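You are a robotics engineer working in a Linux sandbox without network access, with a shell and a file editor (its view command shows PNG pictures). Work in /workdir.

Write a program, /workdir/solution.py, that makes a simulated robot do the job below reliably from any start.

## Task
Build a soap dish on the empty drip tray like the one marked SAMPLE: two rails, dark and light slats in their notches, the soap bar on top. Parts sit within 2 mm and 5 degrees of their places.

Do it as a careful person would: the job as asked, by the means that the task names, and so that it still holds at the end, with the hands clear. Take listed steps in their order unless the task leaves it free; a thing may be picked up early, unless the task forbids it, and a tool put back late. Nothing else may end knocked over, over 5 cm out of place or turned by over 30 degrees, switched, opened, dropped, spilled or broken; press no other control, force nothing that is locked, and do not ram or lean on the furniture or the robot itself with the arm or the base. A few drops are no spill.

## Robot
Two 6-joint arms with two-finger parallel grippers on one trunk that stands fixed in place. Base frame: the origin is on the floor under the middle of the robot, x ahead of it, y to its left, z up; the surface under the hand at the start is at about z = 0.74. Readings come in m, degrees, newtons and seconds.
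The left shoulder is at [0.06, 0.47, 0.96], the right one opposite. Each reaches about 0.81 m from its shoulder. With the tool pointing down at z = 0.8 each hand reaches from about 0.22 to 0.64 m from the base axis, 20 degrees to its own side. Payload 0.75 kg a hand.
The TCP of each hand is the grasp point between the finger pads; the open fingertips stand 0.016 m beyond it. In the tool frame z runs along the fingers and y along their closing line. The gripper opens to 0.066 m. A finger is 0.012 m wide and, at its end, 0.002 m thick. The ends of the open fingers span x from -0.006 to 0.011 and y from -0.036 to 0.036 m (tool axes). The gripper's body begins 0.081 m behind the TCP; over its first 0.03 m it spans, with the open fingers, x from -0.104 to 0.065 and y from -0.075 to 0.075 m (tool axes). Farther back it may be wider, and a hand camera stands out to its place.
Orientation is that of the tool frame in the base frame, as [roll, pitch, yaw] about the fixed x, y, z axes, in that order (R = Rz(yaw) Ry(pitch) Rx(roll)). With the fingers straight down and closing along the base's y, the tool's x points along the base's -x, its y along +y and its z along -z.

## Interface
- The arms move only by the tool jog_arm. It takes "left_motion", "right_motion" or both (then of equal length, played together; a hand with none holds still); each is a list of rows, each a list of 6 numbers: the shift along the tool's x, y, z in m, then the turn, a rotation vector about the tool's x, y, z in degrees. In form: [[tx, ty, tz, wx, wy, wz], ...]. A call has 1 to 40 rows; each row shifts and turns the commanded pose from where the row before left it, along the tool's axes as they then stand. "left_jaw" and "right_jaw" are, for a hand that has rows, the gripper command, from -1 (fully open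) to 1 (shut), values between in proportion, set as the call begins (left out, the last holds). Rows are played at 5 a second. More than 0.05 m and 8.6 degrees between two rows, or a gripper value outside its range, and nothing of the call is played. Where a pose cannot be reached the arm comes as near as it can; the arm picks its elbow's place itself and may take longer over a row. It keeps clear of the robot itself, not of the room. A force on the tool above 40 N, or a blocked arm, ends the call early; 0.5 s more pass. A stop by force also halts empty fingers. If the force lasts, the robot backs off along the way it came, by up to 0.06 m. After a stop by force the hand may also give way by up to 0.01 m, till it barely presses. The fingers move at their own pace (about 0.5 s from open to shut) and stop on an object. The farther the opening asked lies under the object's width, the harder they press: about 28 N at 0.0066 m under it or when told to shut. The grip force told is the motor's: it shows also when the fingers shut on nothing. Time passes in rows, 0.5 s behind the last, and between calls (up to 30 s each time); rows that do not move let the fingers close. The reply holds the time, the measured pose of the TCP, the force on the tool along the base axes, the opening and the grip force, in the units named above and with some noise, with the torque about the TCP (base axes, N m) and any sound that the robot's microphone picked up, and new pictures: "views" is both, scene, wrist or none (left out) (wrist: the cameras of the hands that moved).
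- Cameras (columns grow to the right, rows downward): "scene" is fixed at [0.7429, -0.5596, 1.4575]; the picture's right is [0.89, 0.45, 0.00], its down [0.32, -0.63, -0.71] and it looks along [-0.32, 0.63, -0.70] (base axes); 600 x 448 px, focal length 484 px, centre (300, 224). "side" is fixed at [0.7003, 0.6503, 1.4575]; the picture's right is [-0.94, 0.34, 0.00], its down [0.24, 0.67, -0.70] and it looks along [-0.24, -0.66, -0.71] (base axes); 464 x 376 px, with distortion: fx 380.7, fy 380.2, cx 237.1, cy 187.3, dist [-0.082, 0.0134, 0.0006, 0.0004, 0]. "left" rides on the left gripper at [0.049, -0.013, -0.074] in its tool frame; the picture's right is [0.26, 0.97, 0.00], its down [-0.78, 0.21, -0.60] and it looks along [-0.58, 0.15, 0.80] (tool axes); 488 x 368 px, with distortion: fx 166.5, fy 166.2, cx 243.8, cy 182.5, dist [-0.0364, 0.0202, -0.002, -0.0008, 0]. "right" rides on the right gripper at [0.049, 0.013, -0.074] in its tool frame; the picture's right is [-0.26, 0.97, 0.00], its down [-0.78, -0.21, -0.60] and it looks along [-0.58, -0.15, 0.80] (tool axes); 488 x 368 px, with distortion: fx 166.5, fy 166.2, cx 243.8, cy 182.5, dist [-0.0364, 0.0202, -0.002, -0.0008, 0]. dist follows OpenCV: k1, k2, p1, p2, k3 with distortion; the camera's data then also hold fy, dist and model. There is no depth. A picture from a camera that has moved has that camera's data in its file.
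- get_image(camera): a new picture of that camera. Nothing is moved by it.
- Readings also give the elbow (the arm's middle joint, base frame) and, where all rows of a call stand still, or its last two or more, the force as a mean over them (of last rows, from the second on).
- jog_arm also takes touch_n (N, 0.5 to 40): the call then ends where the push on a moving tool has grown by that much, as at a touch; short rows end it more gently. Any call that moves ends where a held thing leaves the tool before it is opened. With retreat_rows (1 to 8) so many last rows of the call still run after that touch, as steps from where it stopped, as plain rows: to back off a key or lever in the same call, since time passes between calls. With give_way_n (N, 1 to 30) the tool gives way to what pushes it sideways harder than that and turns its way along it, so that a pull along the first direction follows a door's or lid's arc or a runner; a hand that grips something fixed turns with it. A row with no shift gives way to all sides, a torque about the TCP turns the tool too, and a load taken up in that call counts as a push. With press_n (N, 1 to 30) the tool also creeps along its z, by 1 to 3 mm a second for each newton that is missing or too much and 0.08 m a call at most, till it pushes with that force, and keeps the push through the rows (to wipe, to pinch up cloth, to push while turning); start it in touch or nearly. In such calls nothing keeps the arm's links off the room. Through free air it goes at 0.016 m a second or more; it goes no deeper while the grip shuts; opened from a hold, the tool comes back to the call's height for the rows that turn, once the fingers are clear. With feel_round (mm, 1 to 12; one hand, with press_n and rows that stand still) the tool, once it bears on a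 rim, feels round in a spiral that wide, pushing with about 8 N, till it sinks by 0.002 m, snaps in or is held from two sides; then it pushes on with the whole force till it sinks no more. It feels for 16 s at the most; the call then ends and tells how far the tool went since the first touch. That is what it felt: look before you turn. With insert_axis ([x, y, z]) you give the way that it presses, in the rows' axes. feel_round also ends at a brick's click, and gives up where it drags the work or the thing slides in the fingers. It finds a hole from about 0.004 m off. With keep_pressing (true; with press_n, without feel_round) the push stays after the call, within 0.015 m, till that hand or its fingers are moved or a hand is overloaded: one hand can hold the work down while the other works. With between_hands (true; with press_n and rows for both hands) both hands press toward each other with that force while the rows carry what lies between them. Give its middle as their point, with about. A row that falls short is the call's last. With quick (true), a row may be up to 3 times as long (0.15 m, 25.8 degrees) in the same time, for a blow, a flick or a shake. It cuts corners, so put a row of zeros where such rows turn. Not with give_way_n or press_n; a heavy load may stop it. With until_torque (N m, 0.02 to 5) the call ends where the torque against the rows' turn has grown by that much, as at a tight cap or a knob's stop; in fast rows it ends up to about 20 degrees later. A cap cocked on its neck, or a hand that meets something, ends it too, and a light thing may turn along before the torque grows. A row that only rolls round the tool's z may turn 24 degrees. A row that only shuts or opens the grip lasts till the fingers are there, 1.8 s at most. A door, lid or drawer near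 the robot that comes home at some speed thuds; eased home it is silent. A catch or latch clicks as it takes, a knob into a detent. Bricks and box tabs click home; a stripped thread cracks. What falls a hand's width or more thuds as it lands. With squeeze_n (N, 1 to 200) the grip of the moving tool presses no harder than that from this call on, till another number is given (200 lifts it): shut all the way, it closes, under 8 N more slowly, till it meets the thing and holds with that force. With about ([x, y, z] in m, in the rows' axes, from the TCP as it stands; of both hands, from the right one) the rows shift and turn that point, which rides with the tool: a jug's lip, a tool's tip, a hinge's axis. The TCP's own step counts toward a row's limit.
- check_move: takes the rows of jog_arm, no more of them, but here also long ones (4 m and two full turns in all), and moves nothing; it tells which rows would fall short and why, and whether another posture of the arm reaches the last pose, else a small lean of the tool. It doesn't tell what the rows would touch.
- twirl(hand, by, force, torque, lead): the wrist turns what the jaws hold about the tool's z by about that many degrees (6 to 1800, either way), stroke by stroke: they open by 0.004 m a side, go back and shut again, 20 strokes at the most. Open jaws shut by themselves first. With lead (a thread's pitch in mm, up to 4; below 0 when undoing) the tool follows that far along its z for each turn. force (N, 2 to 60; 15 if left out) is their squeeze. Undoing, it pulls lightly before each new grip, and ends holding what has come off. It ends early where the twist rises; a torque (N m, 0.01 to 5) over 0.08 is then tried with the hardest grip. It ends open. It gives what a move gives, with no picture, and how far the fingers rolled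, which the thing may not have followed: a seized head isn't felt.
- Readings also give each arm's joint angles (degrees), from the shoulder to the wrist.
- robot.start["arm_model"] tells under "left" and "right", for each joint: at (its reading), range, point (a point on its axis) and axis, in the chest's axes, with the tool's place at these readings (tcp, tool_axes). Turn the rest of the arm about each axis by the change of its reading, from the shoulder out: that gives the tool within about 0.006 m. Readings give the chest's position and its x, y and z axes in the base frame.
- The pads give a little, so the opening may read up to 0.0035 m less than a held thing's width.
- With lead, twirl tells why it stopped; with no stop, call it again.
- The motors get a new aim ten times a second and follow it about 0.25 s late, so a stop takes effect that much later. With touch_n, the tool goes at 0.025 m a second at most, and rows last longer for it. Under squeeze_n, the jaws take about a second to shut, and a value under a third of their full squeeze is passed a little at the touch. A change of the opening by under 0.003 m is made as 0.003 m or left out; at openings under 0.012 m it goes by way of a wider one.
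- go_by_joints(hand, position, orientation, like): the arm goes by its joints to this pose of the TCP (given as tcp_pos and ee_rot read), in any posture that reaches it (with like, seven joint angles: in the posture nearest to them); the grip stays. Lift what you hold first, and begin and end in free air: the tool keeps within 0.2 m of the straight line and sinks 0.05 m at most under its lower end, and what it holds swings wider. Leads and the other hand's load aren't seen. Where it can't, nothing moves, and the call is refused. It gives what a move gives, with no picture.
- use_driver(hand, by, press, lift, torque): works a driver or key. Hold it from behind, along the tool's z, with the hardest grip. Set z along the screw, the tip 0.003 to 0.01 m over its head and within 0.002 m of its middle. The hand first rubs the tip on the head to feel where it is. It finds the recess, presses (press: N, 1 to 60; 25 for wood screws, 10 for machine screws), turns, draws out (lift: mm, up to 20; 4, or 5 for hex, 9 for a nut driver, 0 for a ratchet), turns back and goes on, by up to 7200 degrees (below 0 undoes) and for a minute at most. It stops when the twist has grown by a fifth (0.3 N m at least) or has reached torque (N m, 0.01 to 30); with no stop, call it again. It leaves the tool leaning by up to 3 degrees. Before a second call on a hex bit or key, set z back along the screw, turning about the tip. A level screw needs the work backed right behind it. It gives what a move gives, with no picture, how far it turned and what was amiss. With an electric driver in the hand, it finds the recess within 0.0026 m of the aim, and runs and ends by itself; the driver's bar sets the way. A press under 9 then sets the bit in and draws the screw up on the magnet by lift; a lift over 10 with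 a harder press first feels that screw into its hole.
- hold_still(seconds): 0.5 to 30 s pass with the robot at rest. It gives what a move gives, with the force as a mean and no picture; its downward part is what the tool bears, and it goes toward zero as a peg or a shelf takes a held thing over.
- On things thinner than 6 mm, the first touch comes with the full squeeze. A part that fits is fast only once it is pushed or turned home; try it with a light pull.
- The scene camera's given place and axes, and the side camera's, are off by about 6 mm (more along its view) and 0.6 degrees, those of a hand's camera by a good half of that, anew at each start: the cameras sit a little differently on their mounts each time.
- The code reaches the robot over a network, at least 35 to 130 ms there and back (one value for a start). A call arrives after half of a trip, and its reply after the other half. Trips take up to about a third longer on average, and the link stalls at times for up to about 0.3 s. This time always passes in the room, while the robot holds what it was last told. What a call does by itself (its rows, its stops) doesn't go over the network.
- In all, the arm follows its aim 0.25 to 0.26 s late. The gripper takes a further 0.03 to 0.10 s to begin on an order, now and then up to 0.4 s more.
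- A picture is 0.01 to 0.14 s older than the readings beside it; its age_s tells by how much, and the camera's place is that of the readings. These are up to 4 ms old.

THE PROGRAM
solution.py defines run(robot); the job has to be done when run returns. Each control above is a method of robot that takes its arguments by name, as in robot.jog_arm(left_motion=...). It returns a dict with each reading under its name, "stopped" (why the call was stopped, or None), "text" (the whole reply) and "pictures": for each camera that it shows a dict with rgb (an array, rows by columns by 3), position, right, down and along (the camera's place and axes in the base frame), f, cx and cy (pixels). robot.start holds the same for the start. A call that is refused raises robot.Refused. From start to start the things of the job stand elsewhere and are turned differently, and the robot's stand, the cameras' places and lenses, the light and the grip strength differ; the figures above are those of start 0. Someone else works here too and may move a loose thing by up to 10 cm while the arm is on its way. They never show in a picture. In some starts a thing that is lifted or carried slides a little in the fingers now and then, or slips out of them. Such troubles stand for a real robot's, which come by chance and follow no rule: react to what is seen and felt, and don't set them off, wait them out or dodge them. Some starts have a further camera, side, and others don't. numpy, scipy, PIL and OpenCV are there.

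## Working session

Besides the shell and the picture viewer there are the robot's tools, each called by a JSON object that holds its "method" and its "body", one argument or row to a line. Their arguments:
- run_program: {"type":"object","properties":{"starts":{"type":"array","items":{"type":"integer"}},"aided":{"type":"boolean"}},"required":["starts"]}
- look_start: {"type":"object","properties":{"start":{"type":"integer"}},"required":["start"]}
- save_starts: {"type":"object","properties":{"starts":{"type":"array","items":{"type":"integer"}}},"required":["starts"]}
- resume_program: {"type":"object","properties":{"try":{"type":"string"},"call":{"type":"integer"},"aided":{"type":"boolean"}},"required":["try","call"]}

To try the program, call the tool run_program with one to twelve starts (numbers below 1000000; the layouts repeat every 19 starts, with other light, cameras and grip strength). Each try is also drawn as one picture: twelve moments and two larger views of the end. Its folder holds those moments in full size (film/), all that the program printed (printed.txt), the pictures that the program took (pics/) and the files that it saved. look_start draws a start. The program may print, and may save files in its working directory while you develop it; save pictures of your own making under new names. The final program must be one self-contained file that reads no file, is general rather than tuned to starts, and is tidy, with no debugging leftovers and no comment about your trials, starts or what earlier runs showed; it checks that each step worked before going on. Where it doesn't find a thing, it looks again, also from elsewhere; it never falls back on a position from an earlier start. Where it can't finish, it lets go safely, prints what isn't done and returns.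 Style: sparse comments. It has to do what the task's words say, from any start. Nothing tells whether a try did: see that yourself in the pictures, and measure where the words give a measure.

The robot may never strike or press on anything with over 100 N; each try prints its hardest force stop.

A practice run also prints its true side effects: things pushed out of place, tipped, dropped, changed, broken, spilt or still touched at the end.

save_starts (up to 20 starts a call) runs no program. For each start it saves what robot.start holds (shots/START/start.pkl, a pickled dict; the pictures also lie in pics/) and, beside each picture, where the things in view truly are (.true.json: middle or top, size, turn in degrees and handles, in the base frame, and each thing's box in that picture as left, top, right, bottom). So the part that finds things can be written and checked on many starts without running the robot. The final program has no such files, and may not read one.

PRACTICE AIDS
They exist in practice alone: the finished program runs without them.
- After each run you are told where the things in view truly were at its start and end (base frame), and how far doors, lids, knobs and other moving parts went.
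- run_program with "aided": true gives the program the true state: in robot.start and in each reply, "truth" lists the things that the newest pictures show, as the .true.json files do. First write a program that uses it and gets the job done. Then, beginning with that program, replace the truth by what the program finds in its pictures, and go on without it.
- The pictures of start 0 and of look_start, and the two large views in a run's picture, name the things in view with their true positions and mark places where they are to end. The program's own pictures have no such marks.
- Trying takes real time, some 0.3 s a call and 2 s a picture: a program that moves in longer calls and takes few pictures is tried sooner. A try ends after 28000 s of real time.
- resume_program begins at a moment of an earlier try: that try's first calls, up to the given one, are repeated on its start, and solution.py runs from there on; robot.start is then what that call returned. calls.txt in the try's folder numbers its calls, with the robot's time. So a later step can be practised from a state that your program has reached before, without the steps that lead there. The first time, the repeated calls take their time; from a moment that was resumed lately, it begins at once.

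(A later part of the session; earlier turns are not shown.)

```bash
cd /workdir && cat dev/build.sh && wc -l src/* dev/*.py
```

```text
#!/bin/bash
cd /workdir; cat src/[a-z]_*.py "$@" > solution.py; python -c "import ast;ast.parse(open('solution.py').read())"
  157 src/a_geom.py
  229 src/b_vis.py
  125 src/c_arm.py
   99 src/d_plan.py
  118 src/f_job.py
   28 dev/an3.py
   11 dev/an3b.py
   22 dev/cal1.py
    8 dev/cal1b.py
   32 dev/cal2.py
   20 dev/cal3.py
   34 dev/cal4.py
   18 dev/common.py
   19 dev/e1.py
   27 dev/e2.py
   15 dev/e3.py
   23 dev/e4.py
   33 dev/e5.py
   19 dev/e6.py
   14 dev/e7.py
   30 dev/fing.py
   44 dev/fing2.py
   44 dev/geo.py
   36 dev/geo2.py
   18 dev/geo3.py
   23 dev/k0.py
   73 dev/lib0.py
   17 dev/mk.py
   14 dev/mont.py
   11 dev/plot.py
   13 dev/show.py
   46 dev/tr.py
   83 dev/vis0.py
   15 dev/vw.py
   15 dev/x1.py
   29 dev/x2.py
   20 dev/z.py
 1582 total
```

```bash
cd /workdir && cat src/a_geom.py src/b_vis.py
```

```text
"""Builds the soap dish on the drip tray: two rails, five slats and the soap bar."""
from collections import namedtuple

import cv2
import numpy as np
from scipy.optimize import least_squares
from scipy.spatial.transform import Rotation

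MM = 1e-3
DEG = np.pi / 180
TABLE = 0.74


# ---------------------------------------------------------------- poses

def rot(axis, angle):
    c, s = np.cos(angle), np.sin(angle)
    return np.array({"x": [[1, 0, 0], [0, c, -s], [0, s, c]], "y": [[c, 0, s], [0, 1, 0], [-s, 0, c]],
                     "z": [[c, -s, 0], [s, c, 0], [0, 0, 1]]}[axis])


def frame(R=np.eye(3), p=(0, 0, 0)):
    T = np.eye(4)
    T[:3, :3], T[:3, 3] = R, p
    return T


def shift(x=0.0, y=0.0, z=0.0):
    return frame(p=(x, y, z))


def turn(axis, angle):
    return frame(rot(axis, angle))


def inv(T):
    return frame(T[:3, :3].T, -T[:3, :3].T @ T[:3, 3])


def apply(T, points):
    return np.asarray(points) @ T[:3, :3].T + T[:3, 3]


def exp(v):
    return frame(cv2.Rodrigues(np.array(v[3:6], float))[0], v[:3])


def log(T):
    return np.r_[T[:3, 3], Rotation.from_matrix(T[:3, :3]).as_rotvec()]


def exp_many(V):
    T = np.tile(np.eye(4), (len(V), 1, 1))
    T[:, :3, :3], T[:, :3, 3] = Rotation.from_rotvec(V[:, 3:]).as_matrix(), V[:, :3]
    return T


def on_table(x, y, yaw, height=0.0):
    return frame(rot("z", yaw), (x, y, TABLE + height))


def heading(T):
    return np.arctan2(T[1, 0], T[0, 0])


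def wrap(angle, period=2 * np.pi):
    return (angle + period / 2) % period - period / 2


def spread(x, y, z, rx, ry, rz):
    """Standard deviations of a pose, from millimetres and degrees."""
    return np.r_[np.array([x, y, z]) * MM, np.array([rx, ry, rz]) * DEG]


# ---------------------------------------------------------------- shapes

class Shape:
    """A box with box-shaped cuts, centred on its origin, x along its length (given in mm)."""

    def __init__(self, size, cuts=()):
        self.half = np.array(size) * MM / 2
        cuts = np.clip(np.array(cuts, float).reshape(-1, 2, 3) * MM, -self.half, self.half)
        grid = [np.unique(np.r_[-self.half[a], self.half[a], cuts[:, :, a].ravel()]) for a in range(3)]
        mids = np.stack(np.meshgrid(*[(g[1:] + g[:-1]) / 2 for g in grid], indexing="ij"), -1)
        solid = np.ones(mids.shape[:3], bool)
        for lo, hi in cuts:
            solid &= ~((mids > lo) & (mids < hi)).all(-1)
        self.boxes = np.array([[[grid[a][i[a] + k] for a in range(3)] for k in (0, 1)]
                               for i in np.argwhere(solid)])
        edges = []
        for a in range(3):
            b, c = (a + 1) % 3, (a + 2) % 3
            cells = np.pad(solid, 1).transpose(a, b, c)
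            for j, k in np.ndindex(len(grid[b]), len(grid[c])):
                around = cells[:, j:j + 2, k:k + 2].reshape(-1, 4)
                code = around @ [1, 2, 4, 8] * (around.sum(1) % 2)
                breaks = np.flatnonzero(np.diff(code))
                for i0, i1 in zip(breaks[:-1], breaks[1:]):
                    if code[i1]:
                        edge = np.zeros((2, 3))
                        edge[:, a], edge[:, b], edge[:, c] = grid[a][[i0, i1]], grid[b][j], grid[c][k]
                        edges.append(edge)
        self.edges = np.array(edges)
        self.corners = self.half * (np.array(list(np.ndindex(2, 2, 2))) * 2 - 1)


RAIL_OFFSET = 27 * MM
NOTCH_PITCH = 26 * MM
NOTCH_DEPTH = 5 * MM
GROOVE_DEPTH = 9 * MM
TRAY = Shape((148, 96, 16), [[(-64.8, 21.35, -1), (64.8, 32.65, 9)], [(-64.8, -32.65, -1), (64.8, -21.35, 9)],
                             [(-64.8, -16.2, 0), (64.8, 16.2, 9)]])
SURROUND = Shape((176, 124, 7), [[(-74.6, -48.6, -9), (74.6, 48.6, 9)]])
SURROUND_AT = shift(z=-4.5 * MM)
RAIL = Shape((128, 10, 20), [[(26 * k - 6.1, -9, 5), (26 * k + 6.1, 9, 11)] for k in range(-2, 3)])
SLAT = Shape((88, 11, 18), [[(27 * k - 5.7, -9, -10), (27 * k + 5.7, 9, -4)] for k in (-1, 1)])
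SOAP = Shape((78, 54, 24))


# ---------------------------------------------------------------- arm kinematics

SIDE = {"left": 1.0, "right": -1.0}
ELBOW = np.array([0.0595, 0.0, 0.3])
UPPER, BEND = np.linalg.norm(ELBOW), np.arctan2(ELBOW[0], ELBOW[2])
FORE, TOOL = 0.3, 0.1998
Q_MIN = np.array([-20, -40, 20, -110, 12, -170]) * DEG
Q_MAX = np.array([110, 68.5, 160, 110, 120, 170]) * DEG


def shoulder(side):
    return np.array([0.06, 0.47 * side, 0.96])


def links(side, q):
    """The elbow, the wrist and the tool's pose at joint angles q."""
    R = rot("z", -side * q[0]) @ rot("y", q[1])
    elbow = shoulder(side) + R @ ELBOW
    R = R @ rot("y", q[2])
    wrist = elbow + R[:, 2] * FORE
    R = R @ rot("z", -side * q[3]) @ rot("y", q[4]) @ rot("z", -side * q[5])
    return elbow, wrist, frame(R, wrist + R[:, 2] * TOOL)


def forward(side, q):
    return links(side, q)[2]


def solve(side, T):
    """Joint angles for a tool pose, with the elbow up; beyond the arm's length the elbow comes out straight."""
    w = T[:3, 3] - T[:3, 2] * TOOL - shoulder(side)
    c = np.clip((w @ w - UPPER ** 2 - FORE ** 2) / (2 * UPPER * FORE), -1, 1)
    b = np.arccos(c)
    waist = np.arctan2(w[1], w[0])
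    lift = np.arctan2(np.hypot(w[0], w[1]), w[2]) - np.arctan2(FORE * np.sin(b), UPPER + FORE * c) - BEND
    M = (rot("z", waist) @ rot("y", lift + b + BEND)).T @ T[:3, :3]
    return np.array([-side * waist, lift, b + BEND, -side * np.arctan2(M[1, 2], M[0, 2]),
                     np.arccos(np.clip(M[2, 2], -1, 1)), -side * np.arctan2(M[2, 1], -M[2, 0])])


# ---------------------------------------------------------------- vision

Fit = namedtuple("Fit", "pose agree information")


class View:
    """One picture. `pose` (camera to base) starts as given and is refined by whoever knows better."""

    def __init__(self, picture):
        u, _, vt = np.linalg.svd(np.array([picture["right"], picture["down"], picture["along"]]).T)
        self.given = frame(u @ vt, picture["position"])
        self.pose = self.given
        self.rgb = np.asarray(picture["rgb"])
        self.size = np.array(self.rgb.shape[1::-1])
        self.f = np.array([picture["f"], picture.get("fy", picture["f"])])
        self.c = np.array([picture["cx"], picture["cy"]])
        self.k = np.array(picture.get("dist", np.zeros(5)), float)
        self.image = np.sqrt(self.rgb.astype(np.float32) + 4) * 16
        self.blocked = np.zeros(self.rgb.shape[:2], np.uint8)
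        self.tensors = {}

    def pixels(self, P):
        """Projects points given in the camera's frame."""
        z = np.maximum(P[..., 2], 1e-3)
        x, y, k = P[..., 0] / z, P[..., 1] / z, self.k
        r = np.minimum(x * x + y * y, 4.0)
        g = 1 + r * (k[0] + r * (k[1] + r * k[4]))
        return np.stack([x * g + 2 * k[2] * x * y + k[3] * (r + 2 * x * x),
                         y * g + k[2] * (r + 2 * y * y) + 2 * k[3] * x * y], -1) * self.f + self.c

    def project(self, points):
        return self.pixels(apply(inv(self.pose), points))

    def index(self, uv):
        i = np.clip(np.rint(uv), 0, self.size - 1).astype(int)
        return i[..., 1], i[..., 0]

    def shows(self, uv):
        return ((uv > 3) & (uv < self.size - 4)).all(-1) & (self.blocked[self.index(uv)] == 0)

    def block(self, points, margin=3):
        """Marks the convex hull of points (camera frame) as hidden behind the robot."""
        points = points[points[:, 2] > 2 * MM]
        if len(points) > 2:
            hull = cv2.convexHull(np.clip(self.pixels(points), -3000, 3000).astype(np.int32))
            cv2.fillConvexPoly(self.blocked, hull, 1)
            cv2.polylines(self.blocked, [hull], True, 1, 2 * margin + 1)

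    def edginess(self, uv, normal, blur):
        """From -1 to 1: how much the picture at uv looks like an edge with that normal."""
        if blur not in self.tensors:
            soft = cv2.GaussianBlur(self.image, (0, 0), blur)
            gx, gy = (cv2.Sobel(soft, -1, *d) * (blur / 8) for d in ((1, 0), (0, 1)))
            self.tensors[blur] = np.stack([(gx * gx).sum(2), (gx * gy).sum(2), (gy * gy).sum(2)], -1)
        J = self.tensors[blur][self.index(uv)]
        nx, ny = normal[..., 0], normal[..., 1]
        square = J[..., 0] * nx * nx + 2 * J[..., 1] * nx * ny + J[..., 2] * ny * ny
        across, along = np.sqrt(np.abs(square)), np.sqrt(np.abs(J[..., 0] + J[..., 2] - square))
        return (across - along) / (across + along + 3.0) * self.shows(uv)

    def find_edges(self, uv, normal, reach):
        """For each point, the offset along its normal to the likeliest edge, and that edge's contrast."""
        s = np.arange(-2 * reach - 2, 2 * reach + 2.01, 0.5)
        along = np.arange(-2.0, 2.1)[:, None] * (normal[:, ::-1] * [1, -1])[:, None, None]
        grid = (uv[:, None, None] + s[:, None, None] * normal[:, None, None] + along).astype(np.float32)
        profile = cv2.remap(self.image, grid.reshape(len(uv), -1, 2), None, cv2.INTER_CUBIC,
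                            borderMode=cv2.BORDER_REPLICATE).reshape(len(uv), len(s), 5, 3).mean(2)
        g, s = np.linalg.norm(profile[:, 3:] - profile[:, :-3], axis=2), (s[3:] + s[:-3]) / 2
        peaks = (g[:, 1:-1] >= g[:, :-2]) & (g[:, 1:-1] > g[:, 2:])
        merit = peaks * np.minimum(g[:, 1:-1], 25) * np.exp(-0.5 * (s[1:-1] / reach) ** 2)
        i, k = np.arange(len(uv)), merit.argmax(1) + 1
        a, b, c = g[i, k - 1], g[i, k], g[i, k + 1]
        offset = s[k] + np.clip(0.25 * (a - c) / np.minimum(a - 2 * b + c, -1e-6), -0.5, 0.5)
        return offset, b * (merit.max(1) > 0)


def hidden(points, eye, boxes):
    ray = eye - points
    ray /= np.linalg.norm(ray, axis=1, keepdims=True)
    t = (boxes - points[:, None, None]) / np.where(abs(ray) < 1e-9, 1e-9, ray)[:, None, None]
    return (t.max(2).min(2) > np.maximum(t.min(2).max(2), 0) + 2e-5).any(1)


def normals(view, T, points, ways):
    """Pixels and picture normals of edge points; T, or a stack of them, leads into the camera's frame."""
    R, p = np.swapaxes(T[..., :3, :3], -1, -2), T[..., None, :3, 3]
    uv = view.pixels(points @ R + p)
    d = view.pixels((points + ways * 1e-4) @ R + p) - uv
    return uv, d[..., ::-1] * [-1, 1] / (np.linalg.norm(d, axis=-1, keepdims=True) + 1e-12)


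def edge_points(view, edges, T, step):
    ends = apply(T, edges)
    depth = np.maximum(ends[..., 2], 5 * MM)
    length = np.linalg.norm(np.diff(ends[..., :2] / depth[..., None], axis=1)[:, 0], axis=1) * view.f[0]
    count = np.clip(length / step, length > 3.5, 60).astype(int) * (ends[..., 2].min(1) > 5 * MM)
    which = np.repeat(np.arange(len(edges)), count)
    u = (np.arange(len(which)) - np.repeat(np.cumsum(count) - count, count) + 0.5) / count[which]
    u = u * depth[which, 0] / (u * depth[which, 0] + (1 - u) * depth[which, 1])
    span = edges[which, 1] - edges[which, 0]
    return edges[which, 0] + u[:, None] * span, span / np.linalg.norm(span, axis=1, keepdims=True)


def visible(view, shape, pose, others=(), step=4):
    """Points and directions along the edges of a shape that the view shows; others may hide them."""
    T = inv(view.pose) @ pose
    points, ways = edge_points(view, shape.edges, T, step)
    keep = view.shows(view.pixels(apply(T, points)))
    points, ways = points[keep], ways[keep]
    for other, at in [(shape, pose), *others]:
        keep = ~hidden(apply(inv(at) @ pose, points), apply(inv(at), view.pose[:3, 3]), other.boxes)
        points, ways = points[keep], ways[keep]
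    return points, ways


def match(view, T, points, ways, reach):
    """Finds each model edge point in the picture: target pixels, normals and weights."""
    uv, normal = normals(view, T, points, ways)
    offset, contrast = view.find_edges(uv, normal, reach)
    gap = uv[:, None] - uv
    across = abs((gap * normal).sum(2))
    crowded = ((across > 0.3) & (across < 2.5) & ((gap ** 2).sum(2) < 16)).any(1)
    weight = np.clip((contrast - 1.5) / 10, 0, 1) * np.where(crowded, 0.3, 1.0)
    return uv + normal * offset[:, None], normal, weight


def scores(views, shape, pose, candidates, others=(), blur=1.5, step=7):
    """Mean edge agreement of candidate poses that lie near `pose`."""
    total, count = np.zeros(len(candidates)), 0
    for view in views:
        points, ways = visible(view, shape, pose, others, step)
        for k in range(0, len(candidates) if len(points) else 0, 500):
            uv, normal = normals(view, inv(view.pose) @ candidates[k:k + 500], points, ways)
            total[k:k + 500] += view.edginess(uv, normal, blur).sum(1)
        count += len(points)
    return total / max(count, 15)


def search(views, shape, pose, sigma, others=(), pivot=np.eye(4), tries=1500):
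    """Random search with shrinking steps; sigma is the pose's spread in the axes of pose @ pivot."""
    rng = np.random.default_rng(0)
    pool = np.zeros((1, 6))
    for scale, blur, count in ((1.0, 2.5, tries), (0.3, 2.0, tries // 2), (0.12, 1.2, tries // 3), (0.05, 1.2, tries // 3)):
        steps = np.vstack([pool, pool[np.arange(count) % len(pool)] + rng.normal(size=(count, 6)) * sigma * scale])
        poses = pose @ pivot @ exp_many(steps) @ inv(pivot)
        merit = scores(views, shape, poses[0], poses, others, blur) - 0.004 * ((steps / sigma) ** 2).sum(1)
        order = np.argsort(-merit)
        pool = steps[order[:12]]
    return poses[order[0]]


def refine(views, shape, pose, prior, sigma, others=(), pivot=np.eye(4), reaches=(2.0, 1.5, 1.0, 1.0)):
    """Fits the edges to a fraction of a pixel; `agree` is the share of edge points that were found."""
    x = log(inv(prior @ pivot) @ pose @ pivot)
    agree, information = 0.0, np.zeros((6, 6))

    def at(x):
        return prior @ pivot @ exp(x) @ inv(pivot)

    for reach in reaches:
        seen = []
        for view in views:
            points, ways = visible(view, shape, at(x), others)
            if len(points) > 3:
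                seen.append((view, points, *match(view, inv(view.pose) @ at(x), points, ways, reach)))
        if not seen:
            break

        def misses(x):
            return np.concatenate([((v.project(apply(at(x), p)) - uv) * n).sum(1) for v, p, uv, n, _ in seen])

        weight = np.concatenate([s[4] for s in seen])
        r = misses(x)
        J = np.stack([(misses(x + d) - r) / 1e-5 for d in np.eye(6) * 1e-5], 1)
        step = np.zeros(6)
        for _ in range(6):
            w = weight / (1 + ((r + J @ step) / (0.45 * reach)) ** 2) / (1.2 * reach) ** 2
            information = J.T * w @ J
            step = -np.linalg.solve(information + np.diag(sigma ** -2.0), J.T @ (w * r) + x / sigma ** 2)
        x = x + step
        agree = ((abs(r + J @ step) < 0.8) & (weight > 0.05)).sum() / max(len(r), 15)
    return Fit(at(x), agree, information)


def locate(views, shape, guess, sigma, others=(), pivot=np.eye(4), tries=1500):
    return refine(views, shape, search(views, shape, guess, sigma, others, pivot, tries), guess, sigma, others, pivot)


# One finger in the tool's frame, y counted from its pad: three sharp edges and three convex lumps.
FINGER_EDGES = MM * np.array([[(10.08, 0.19, 16.63), (2.48, 0.0, 16.3)], [(-1.62, 0.26, 15.05), (-22.83, 6.08, -44.0)],
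                              [(8.79, 2.62, 15.85), (13.79, 12.41, -8.2)]])
FINGER_LUMPS = [MM * np.array(lump) for lump in (
    [(10, 0, 16.6), (9, 2.6, 16), (-1, 0, 16), (-1, 2.6, 16), (-27, 7, -55), (-27, 26, -55), (20, 5, -38), (20, 25, -38)],
    [(x, y, z) for x, z in ((20, -37), (25.5, -40), (28, -46), (27, -55), (20, -60)) for y in (6, 28)],
    [(x, y, z) for x in (-25, 0, 21) for y in (7, 20, 36) for z in (-56, -68)])]


def both_fingers(points, gap):
    one = points + [0, gap / 2, 0]
    return np.concatenate([one, one * [1, -1, 1]])


def block_fingers(view, mount, gap):
    for lump in FINGER_LUMPS:
        for points in np.split(both_fingers(lump, gap), 2):
            view.block(apply(inv(mount), points))


def find_mount(view, given, gap):
    """Where the hand camera truly sits on the tool, from the outline of the open fingers."""
    edges = both_fingers(FINGER_EDGES, gap)
    points, ways = edge_points(view, edges, inv(given), 3)
    rng, x = np.random.default_rng(0), np.zeros(6)
    for scale, blur in ((4.5, 2.5), (1.0, 1.5), (0.3, 1.2)):
        steps = x + np.c_[rng.normal(size=(3000, 3)) * scale * MM, np.zeros((3000, 3))]
        uv, normal = normals(view, np.linalg.inv(exp_many(steps) @ given), points, ways)
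        x = steps[view.edginess(uv, normal, blur).sum(1).argmax()]
    for reach in (2.0, 1.2, 1.0):
        uv, normal, weight = match(view, inv(exp(x) @ given), points, ways, reach)

        def misses(x):
            r = ((view.pixels(apply(inv(exp(x) @ given), points)) - uv) * normal).sum(1)
            return np.r_[r * weight, x / spread(6, 6, 6, 0.2, 0.2, 0.2)]

        fit = least_squares(misses, x, loss="soft_l1", f_scale=0.3 * reach, x_scale=MM)
        x = fit.x
    return exp(x) @ given, np.mean((abs(fit.fun[:-6]) < 0.6) & (weight > 0.3))
```

```bash
cd /workdir && cat src/c_arm.py src/d_plan.py src/f_job.py
```

```text
# ---------------------------------------------------------------- hands

class Trouble(Exception):
    """A step did not work out."""


OPEN = 66 * MM
# The readings' errors: six joint offsets, then the shift and turn of the arm's base against the tray.
ERROR_SPREAD = np.r_[np.array([1.0, 0.3, 0.3, 2.5, 1.5, 3.0]) * DEG, np.array([6, 6, 2]) * MM, 0.6 * DEG]
ERROR_DRIFT = np.r_[np.array([0.02, 0.02, 0.02, 0.08, 0.08, 0.08]) * DEG, np.array([0.3, 0.3, 0.15]) * MM, 0.01 * DEG]


def reachable(q):
    return bool((q >= Q_MIN).all() and (q <= Q_MAX).all())


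def between(a, b, share):
    """The pose that far along the straight way from a to b."""
    return a @ exp(log(inv(a) @ b) * share)


class Hand:
    """One arm, moved in true poses: the errors of its readings are learnt from pictures of the tray."""

    def __init__(self, robot, name):
        self.robot, self.name, self.side = robot, name, SIDE[name]
        self.error, self.doubt = np.zeros(10), np.diag(ERROR_SPREAD ** 2)
        self.take(robot.start)
        self.aim = self.read
        self.mount = inv(self.read) @ View(robot.start["pictures"][name]).given
        self.lag = {1: 0.4 * DEG, -1: -2.0 * DEG}
        self.shoulder_way = 1

    def take(self, reply):
        reading = {key[len(self.name) + 1:]: value for key, value in reply.items() if key.startswith(self.name)}
        self.read = frame(Rotation.from_euler("xyz", reading["ee_rot"], degrees=True).as_matrix(), reading["tcp_pos"])
        self.q = solve(self.side, self.read)
        self.gap = reading["finger_gap"]
        self.force = np.array(reading.get("mean force", reading["ft_force"]))

    def base(self, error):
        return shift(*shoulder(self.side)) @ frame(rot("z", error[9]), error[6:9]) @ shift(*-shoulder(self.side))

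    def pose_at(self, q, error=None):
        error = self.error if error is None else error
        return self.base(error) @ forward(self.side, q + error[:6])

    @property
    def pose(self):
        return self.pose_at(self.q)

    def joints(self, pose):
        q = solve(self.side, inv(self.base(self.error)) @ pose) - self.error[:6]
        return np.r_[q[:5], wrap(q[5])]

    def play(self, aims, opening=None, rest=1, step=0.04, **options):
        """Leads the commanded pose through aims, given as the arm reads them."""
        rows = []
        for aim in aims:
            way = log(inv(self.aim) @ aim)
            count = int(max(np.linalg.norm(way[:3]) / step, np.linalg.norm(way[3:]) / (8.4 * DEG))) + 1
            stops = [between(self.aim, aim, k / count) for k in range(count + 1)]
            rows += [(log(inv(a) @ b) / [1, 1, 1, DEG, DEG, DEG]).tolist() for a, b in zip(stops, stops[1:])]
            self.aim = aim
        rows += [[0.0] * 6] * rest
        if opening is not None:
            options[self.name + "_jaw"] = float(np.clip(1 - 2 * opening / OPEN, -1, 1))
        for k in range(0, len(rows), 40):
            reply = self.robot.jog_arm(**{self.name + "_motion": rows[k:k + 40]}, **options)
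            self.take(reply)
            if reply["stopped"] or "short by" in reply["text"]:
                self.aim = self.read
                raise Trouble(f"the {self.name} arm was stopped: {reply['stopped'] or reply['text'][:300]}")
        return reply

    def follow(self, path, opening=None, rest=1):
        """Moves through joint angles in free air, leading the shoulder by its friction."""
        aims, furthest = [], self.q[1]
        for q in path:
            if (q[1] - furthest) * self.shoulder_way < -0.25 * DEG:
                self.shoulder_way *= -1
            furthest = max(furthest, q[1], key=lambda angle: angle * self.shoulder_way)
            aims.append(forward(self.side, q + np.eye(6)[1] * self.lag[self.shoulder_way]))
        self.play(aims, opening, rest)

    def go(self, pose, opening=None, step=0.025, rest=1):
        """Moves straight to a pose in free air."""
        start, way = self.pose, log(inv(self.pose) @ pose)
        count = int(max(np.linalg.norm(way[:3]) / step, np.linalg.norm(way[3:]) / (6 * DEG))) + 1
        self.follow([self.joints(between(start, pose, k / count)) for k in range(1, count + 1)], opening, rest)

    def nudge(self, change, step=3 * MM, rest=1):
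        """Moves the commanded pose by a small change, given in the base frame."""
        self.play([self.aim @ inv(self.pose) @ change @ self.pose], step=step, rest=rest)

    def settle(self, pose, gain=0.8):
        """Takes out what is left of the way to a nearby pose."""
        self.nudge(between(self.pose, pose, gain) @ inv(self.pose))

    def grip(self, opening, rest=3, **options):
        self.play([], opening, rest, **options)

    def look(self):
        view = View(self.play([], views="wrist")["pictures"][self.name])
        view.pose = self.pose @ self.mount
        block_fingers(view, self.mount, self.gap)
        return view

    def learn(self, view, fit, truth):
        """A Kalman update from a thing that was fitted in the view and whose pose is known."""
        seen = self.mount @ inv(view.pose) @ fit.pose
        noise = np.linalg.inv(fit.information + np.eye(6)) + np.diag(spread(0.1, 0.1, 0.1, 0.05, 0.05, 0.05) ** 2)
        doubt, error = self.doubt + np.diag(ERROR_DRIFT ** 2), self.error

        def miss(error):
            return log(inv(self.pose_at(self.q, error) @ seen) @ truth)

        for _ in range(3):
            J = np.stack([(miss(error + d) - miss(error)) / 1e-6 for d in np.eye(10) * 1e-6], 1)
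            gain = doubt @ J.T @ np.linalg.inv(J @ doubt @ J.T + noise)
            error = self.error - gain @ (miss(error) + J @ (self.error - error))
        self.error, self.doubt = error, (np.eye(10) - gain @ J) @ doubt
        view.pose = self.pose @ self.mount


# ---------------------------------------------------------------- room for the hand

def cloud(corners, spacing):
    """Points on the lines between all the corners of a convex lump (mm)."""
    corners = np.array(corners, float)
    points = np.concatenate([np.linspace(a, b, int(np.linalg.norm(b - a) / spacing) + 2)
                             for k, a in enumerate(corners) for b in corners[:k]])
    return points[np.unique(np.round(points / spacing), axis=0, return_index=True)[1]] * MM


def brick(xs, ys, zs):
    return [(x, y, z) for x in xs for y in ys for z in zs]


FINGER = np.concatenate([MM * np.array(brick((-1, 10), (0, 2.6), (16.5,))), cloud(FINGER_LUMPS[0] / MM, 7),
                         cloud(brick((-25, 27), (7, 36), (-68, -45)), 18)])
PALM = np.concatenate([cloud(brick((-25, 25), (-75, 75), (-111, -81)), 20), cloud(brick((35, 65), (-25, 25), (-95, -65)), 20),
                       cloud(brick((-30, 30), (-35, 35), (-215, -111)), 30),
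                       cloud([(x, y, z) for y in (-22, 22) for x, z in ((-103, -95), (-63, -113), (-112, -117))], 12)])
TIP = np.array([4.5, 0, 16.5]) * MM
Box = namedtuple("Box", "half pose")
STAND = [Box(np.array([0.3, 0.7, 0.03]), shift(-0.11, 0, 0.81)), Box(np.array([0.1, 0.06, 0.5]), shift(-0.02, 0, 1.2)),
         *(Box(np.array([0.1, 0.1, 0.1]), shift(0.06, y, 0.92)) for y in (-0.47, 0.47))]


def hand_points(opening):
    return np.concatenate([both_fingers(FINGER, opening), PALM])


def clearance(points, poses, boxes):
    """The least distance between the boxes and points that ride along the poses."""
    points = np.concatenate([apply(pose, points) for pose in poses])
    least = 1.0
    for half, pose in boxes:
        out = np.maximum(abs(apply(inv(pose), points)) - half, 0)
        least = min(least, np.sqrt((out * out).sum(1).min()))
    return least


def raised(pose, height):
    return shift(z=height) @ pose


def facing(way, lean):
    """The tool's axes, leaning toward a heading with the hand camera ahead."""
    return turn("z", way) @ turn("y", -lean) @ turn("x", np.pi)


def grasp(shape, along, depth, lean):
    """The tool in a part's frame, the fingertips that far along it and that far under its top."""
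    return shift(along, 0, shape.half[2] - depth) @ facing(0, lean) @ shift(*-TIP)


def swing(side, start, goal, laps):
    """Poses that take the wrist round the shoulder and turn the tool about the vertical."""
    ends, leans = [], []
    for pose in (start, goal):
        w = pose[:3, 3] - pose[:3, 2] * TOOL - shoulder(side)
        yaw = np.arctan2(pose[1, 1], pose[0, 1])
        ends.append(np.array([np.hypot(w[0], w[1]), np.arctan2(w[1], w[0]), w[2], yaw]))
        leans.append(turn("z", -yaw) @ frame(pose[:3, :3]))
    change = ends[1] - ends[0]
    change[3] = wrap(change[3]) + 2 * np.pi * laps
    bend = np.linalg.norm(log(inv(leans[0]) @ leans[1])[3:])
    count = int(max((abs(change) / [0.035, 4 * DEG, 0.035, 7.5 * DEG]).max(), bend / (6 * DEG))) + 2
    poses = []
    for share in np.arange(1, count + 1) / count:
        radius, azimuth, z, yaw = ends[0] + change * share
        wrist = shoulder(side) + [radius * np.cos(azimuth), radius * np.sin(azimuth), z]
        poses.append(shift(*wrist) @ turn("z", yaw) @ between(*leans, share) @ shift(z=TOOL))
    return poses


def column(pose, height):
    count = int(abs(height) / 0.025) + 1
    return [raised(pose, height * k / count) for k in range(count + 1)]


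def route(hand, goal, points, boxes):
    """Joint angles along the lowest clear way to the goal: up, round and down."""
    start = hand.pose
    for level in TABLE + np.array([0.05, 0.075, 0.1, 0.13, 0.17, 0.22]):
        up, down = (column(pose, max(level - pose[2, 3], 0)) for pose in (start, goal))
        for laps in (0, 1, -1):
            across = swing(hand.side, up[-1], down[-1], laps)
            path = np.array([hand.joints(pose) for pose in up[1:] + across + down[-2::-1]])
            low, high = np.minimum(Q_MIN, hand.q) - DEG, np.maximum(Q_MAX, hand.q) + DEG
            if (path >= low).all() and (path <= high).all() and abs(np.diff(path, axis=0)).max() < 30 * DEG:
                if clearance(points, across, boxes) > 14 * MM:
                    return path
    up, down = (column(pose, max(TABLE + 0.24 - pose[2, 3], 0)) for pose in (start, goal))
    up, down = ([q for q in map(hand.joints, poses) if q[2] > Q_MIN[2] - DEG] for poses in (up, down))
    count = int(abs(down[-1] - up[-1]).max() / (4 * DEG)) + 2
    across = np.linspace(up[-1], down[-1], count)
    if clearance(points, [hand.pose_at(q) for q in across], boxes) < 14 * MM:
        raise Trouble(f"the {hand.name} arm has no clear way")
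    return np.array(up[1:] + list(across[1:]) + down[-2::-1])


# ---------------------------------------------------------------- the job

FLOOR = 16 * MM - GROOVE_DEPTH
ALONG = {RAIL: -54 * MM, SLAT: -33 * MM, SOAP: -26 * MM}
DEPTH = {RAIL: 6.5 * MM, SLAT: 7 * MM, SOAP: 11 * MM}


class Part:
    def __init__(self, kind, shape, pose):
        self.kind, self.shape, self.pose = kind, shape, pose
        self.seat = None

    @property
    def box(self):
        return Box(self.shape.half, self.pose)


class Job:
    def __init__(self, robot):
        self.robot = robot
        self.hands = [Hand(robot, name) for name in SIDE]
        self.dish = None
        self.parts, self.clutter = [], []
        self.calibrated = set()

    @property
    def tray(self):
        return self.dish @ shift(z=TRAY.half[2]) @ turn("z", -90 * DEG)

    def boxes(self, without=None):
        table = Box(np.array([1.0, 1.0, 0.1]), shift(z=TABLE - 0.1))
        tray = [Box(TRAY.half, self.tray), Box(SURROUND.half, self.tray @ SURROUND_AT)]
        return [table, *STAND, *tray, *self.clutter, *(p.box for p in self.parts if p is not without)]

    def near(self, pose, without=None):
        """The shapes that may hide something at this pose."""
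        things = [(p.shape, p.pose) for p in self.parts if p is not without]
        return [t for t in things if np.linalg.norm(t[1][:3, 3] - pose[:3, 3]) < 0.14]

    def travel(self, hand, goal, opening=None, load=None):
        points = hand_points(hand.gap if opening is None else opening)
        if load:
            points = np.concatenate([points, apply(inv(hand.pose) @ load.pose, cloud(load.shape.corners / MM, 12))])
            held = inv(hand.pose) @ load.pose
        hand.follow(route(hand, goal, points, self.boxes(load)), opening, rest=2)
        if load:
            load.pose = hand.pose @ held

    def park(self, hand):
        self.travel(hand, shift(0.29, 0.4 * hand.side, 0.98) @ facing(np.pi, 0))

    def see_tray(self, hand, view, first=False):
        others = [(SURROUND, self.tray @ SURROUND_AT), *self.near(self.tray)]
        pivot = inv(self.tray) @ view.pose
        fit = refine([view], TRAY, self.tray, self.tray, spread(5, 5, 5, 2, 2, 2), others, pivot)
        if first or fit.agree < 0.7:
            sigma = spread(6, 6, 5, 3.5, 3.5, 3.5) if first else spread(2, 2, 2, 1, 1, 1)
            fit = max(fit, locate([view], TRAY, self.tray, sigma, others, pivot, 4000 if first else 1200), key=lambda f: f.agree)
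        if fit.agree > 0.5:
            hand.learn(view, fit, self.tray)
        trace("tray", hand, view, fit)
        return fit.agree > 0.5

    def calibrate(self, hand):
        centre = self.dish[:3, 3]
        outward = np.arctan2(*(centre - shoulder(hand.side))[1::-1])
        for k, bearing in enumerate((-40, -85, 45)):
            way = outward + bearing * DEG * hand.side
            poses = [shift(*centre) @ shift(-d * np.cos(outward) - 0.09 * np.cos(way), -d * np.sin(outward) - 0.09 * np.sin(way), 0.09)
                     @ facing(way, 42 * DEG) for d in np.arange(0, 0.2, 0.01)]
            self.travel(hand, next(p for p in poses if hand.joints(p)[1] < 62 * DEG and reachable(hand.joints(p))), OPEN * 0.6)
            view = hand.look()
            if k == 0:
                hand.mount, agree = find_mount(view, hand.mount, hand.gap)
                trace("mount", hand, agree)
                view = hand.look()
            self.see_tray(hand, view, first=k == 0)
        self.calibrated.add(hand)

    def see_part(self, hand, part, sigma, tries=1200):
        view = hand.look()
        fit = locate([view], part.shape, part.pose, sigma, self.near(part.pose, part), tries=tries)
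        trace("part", hand, view, fit, part)
        part.pose = fit.pose
        return fit

    def pick(self, hand, part, lean):
        hold = grasp(part.shape, ALONG[part.shape], DEPTH[part.shape], lean)
        opening = min(2 * part.shape.half[1] + 16 * MM, OPEN)
        self.travel(hand, raised(part.pose @ hold, 40 * MM), opening)
        self.see_part(hand, part, spread(6, 6, 1.5, 0.5, 0.5, 3))
        hand.go(raised(part.pose @ hold, 14 * MM), step=0.01)
        self.see_part(hand, part, spread(2, 2, 1.5, 0.5, 0.5, 1), 500)
        goal = on_table(*part.pose[:2, 3], heading(part.pose), part.pose[2, 3] - TABLE) @ hold
        for height in (9, 3, 0):
            hand.settle(raised(goal, height * MM), 1.0)
            trace("down", hand, goal)
        hand.grip(0)
        trace("shut", hand, goal)
        held = inv(hand.pose) @ part.pose
        hand.go(raised(hand.pose, 35 * MM), step=0.012)
        part.pose = hand.pose @ held
        self.see_held(hand, part)

    def see_held(self, hand, part, tray=False):
        held = inv(hand.pose) @ part.pose
        view = hand.look()
        part.pose = hand.pose @ held
        if tray:
            self.see_tray(hand, view)
            part.pose = hand.pose @ held
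        pivot = shift(*apply(inv(held), TIP))
        fit = locate([view], part.shape, part.pose, spread(1.5, 1, 1.5, 3, 3, 1.5), self.near(part.pose, part), pivot, 500)
        trace("held", hand, view, fit, part)
        part.pose = fit.pose
        return fit
```

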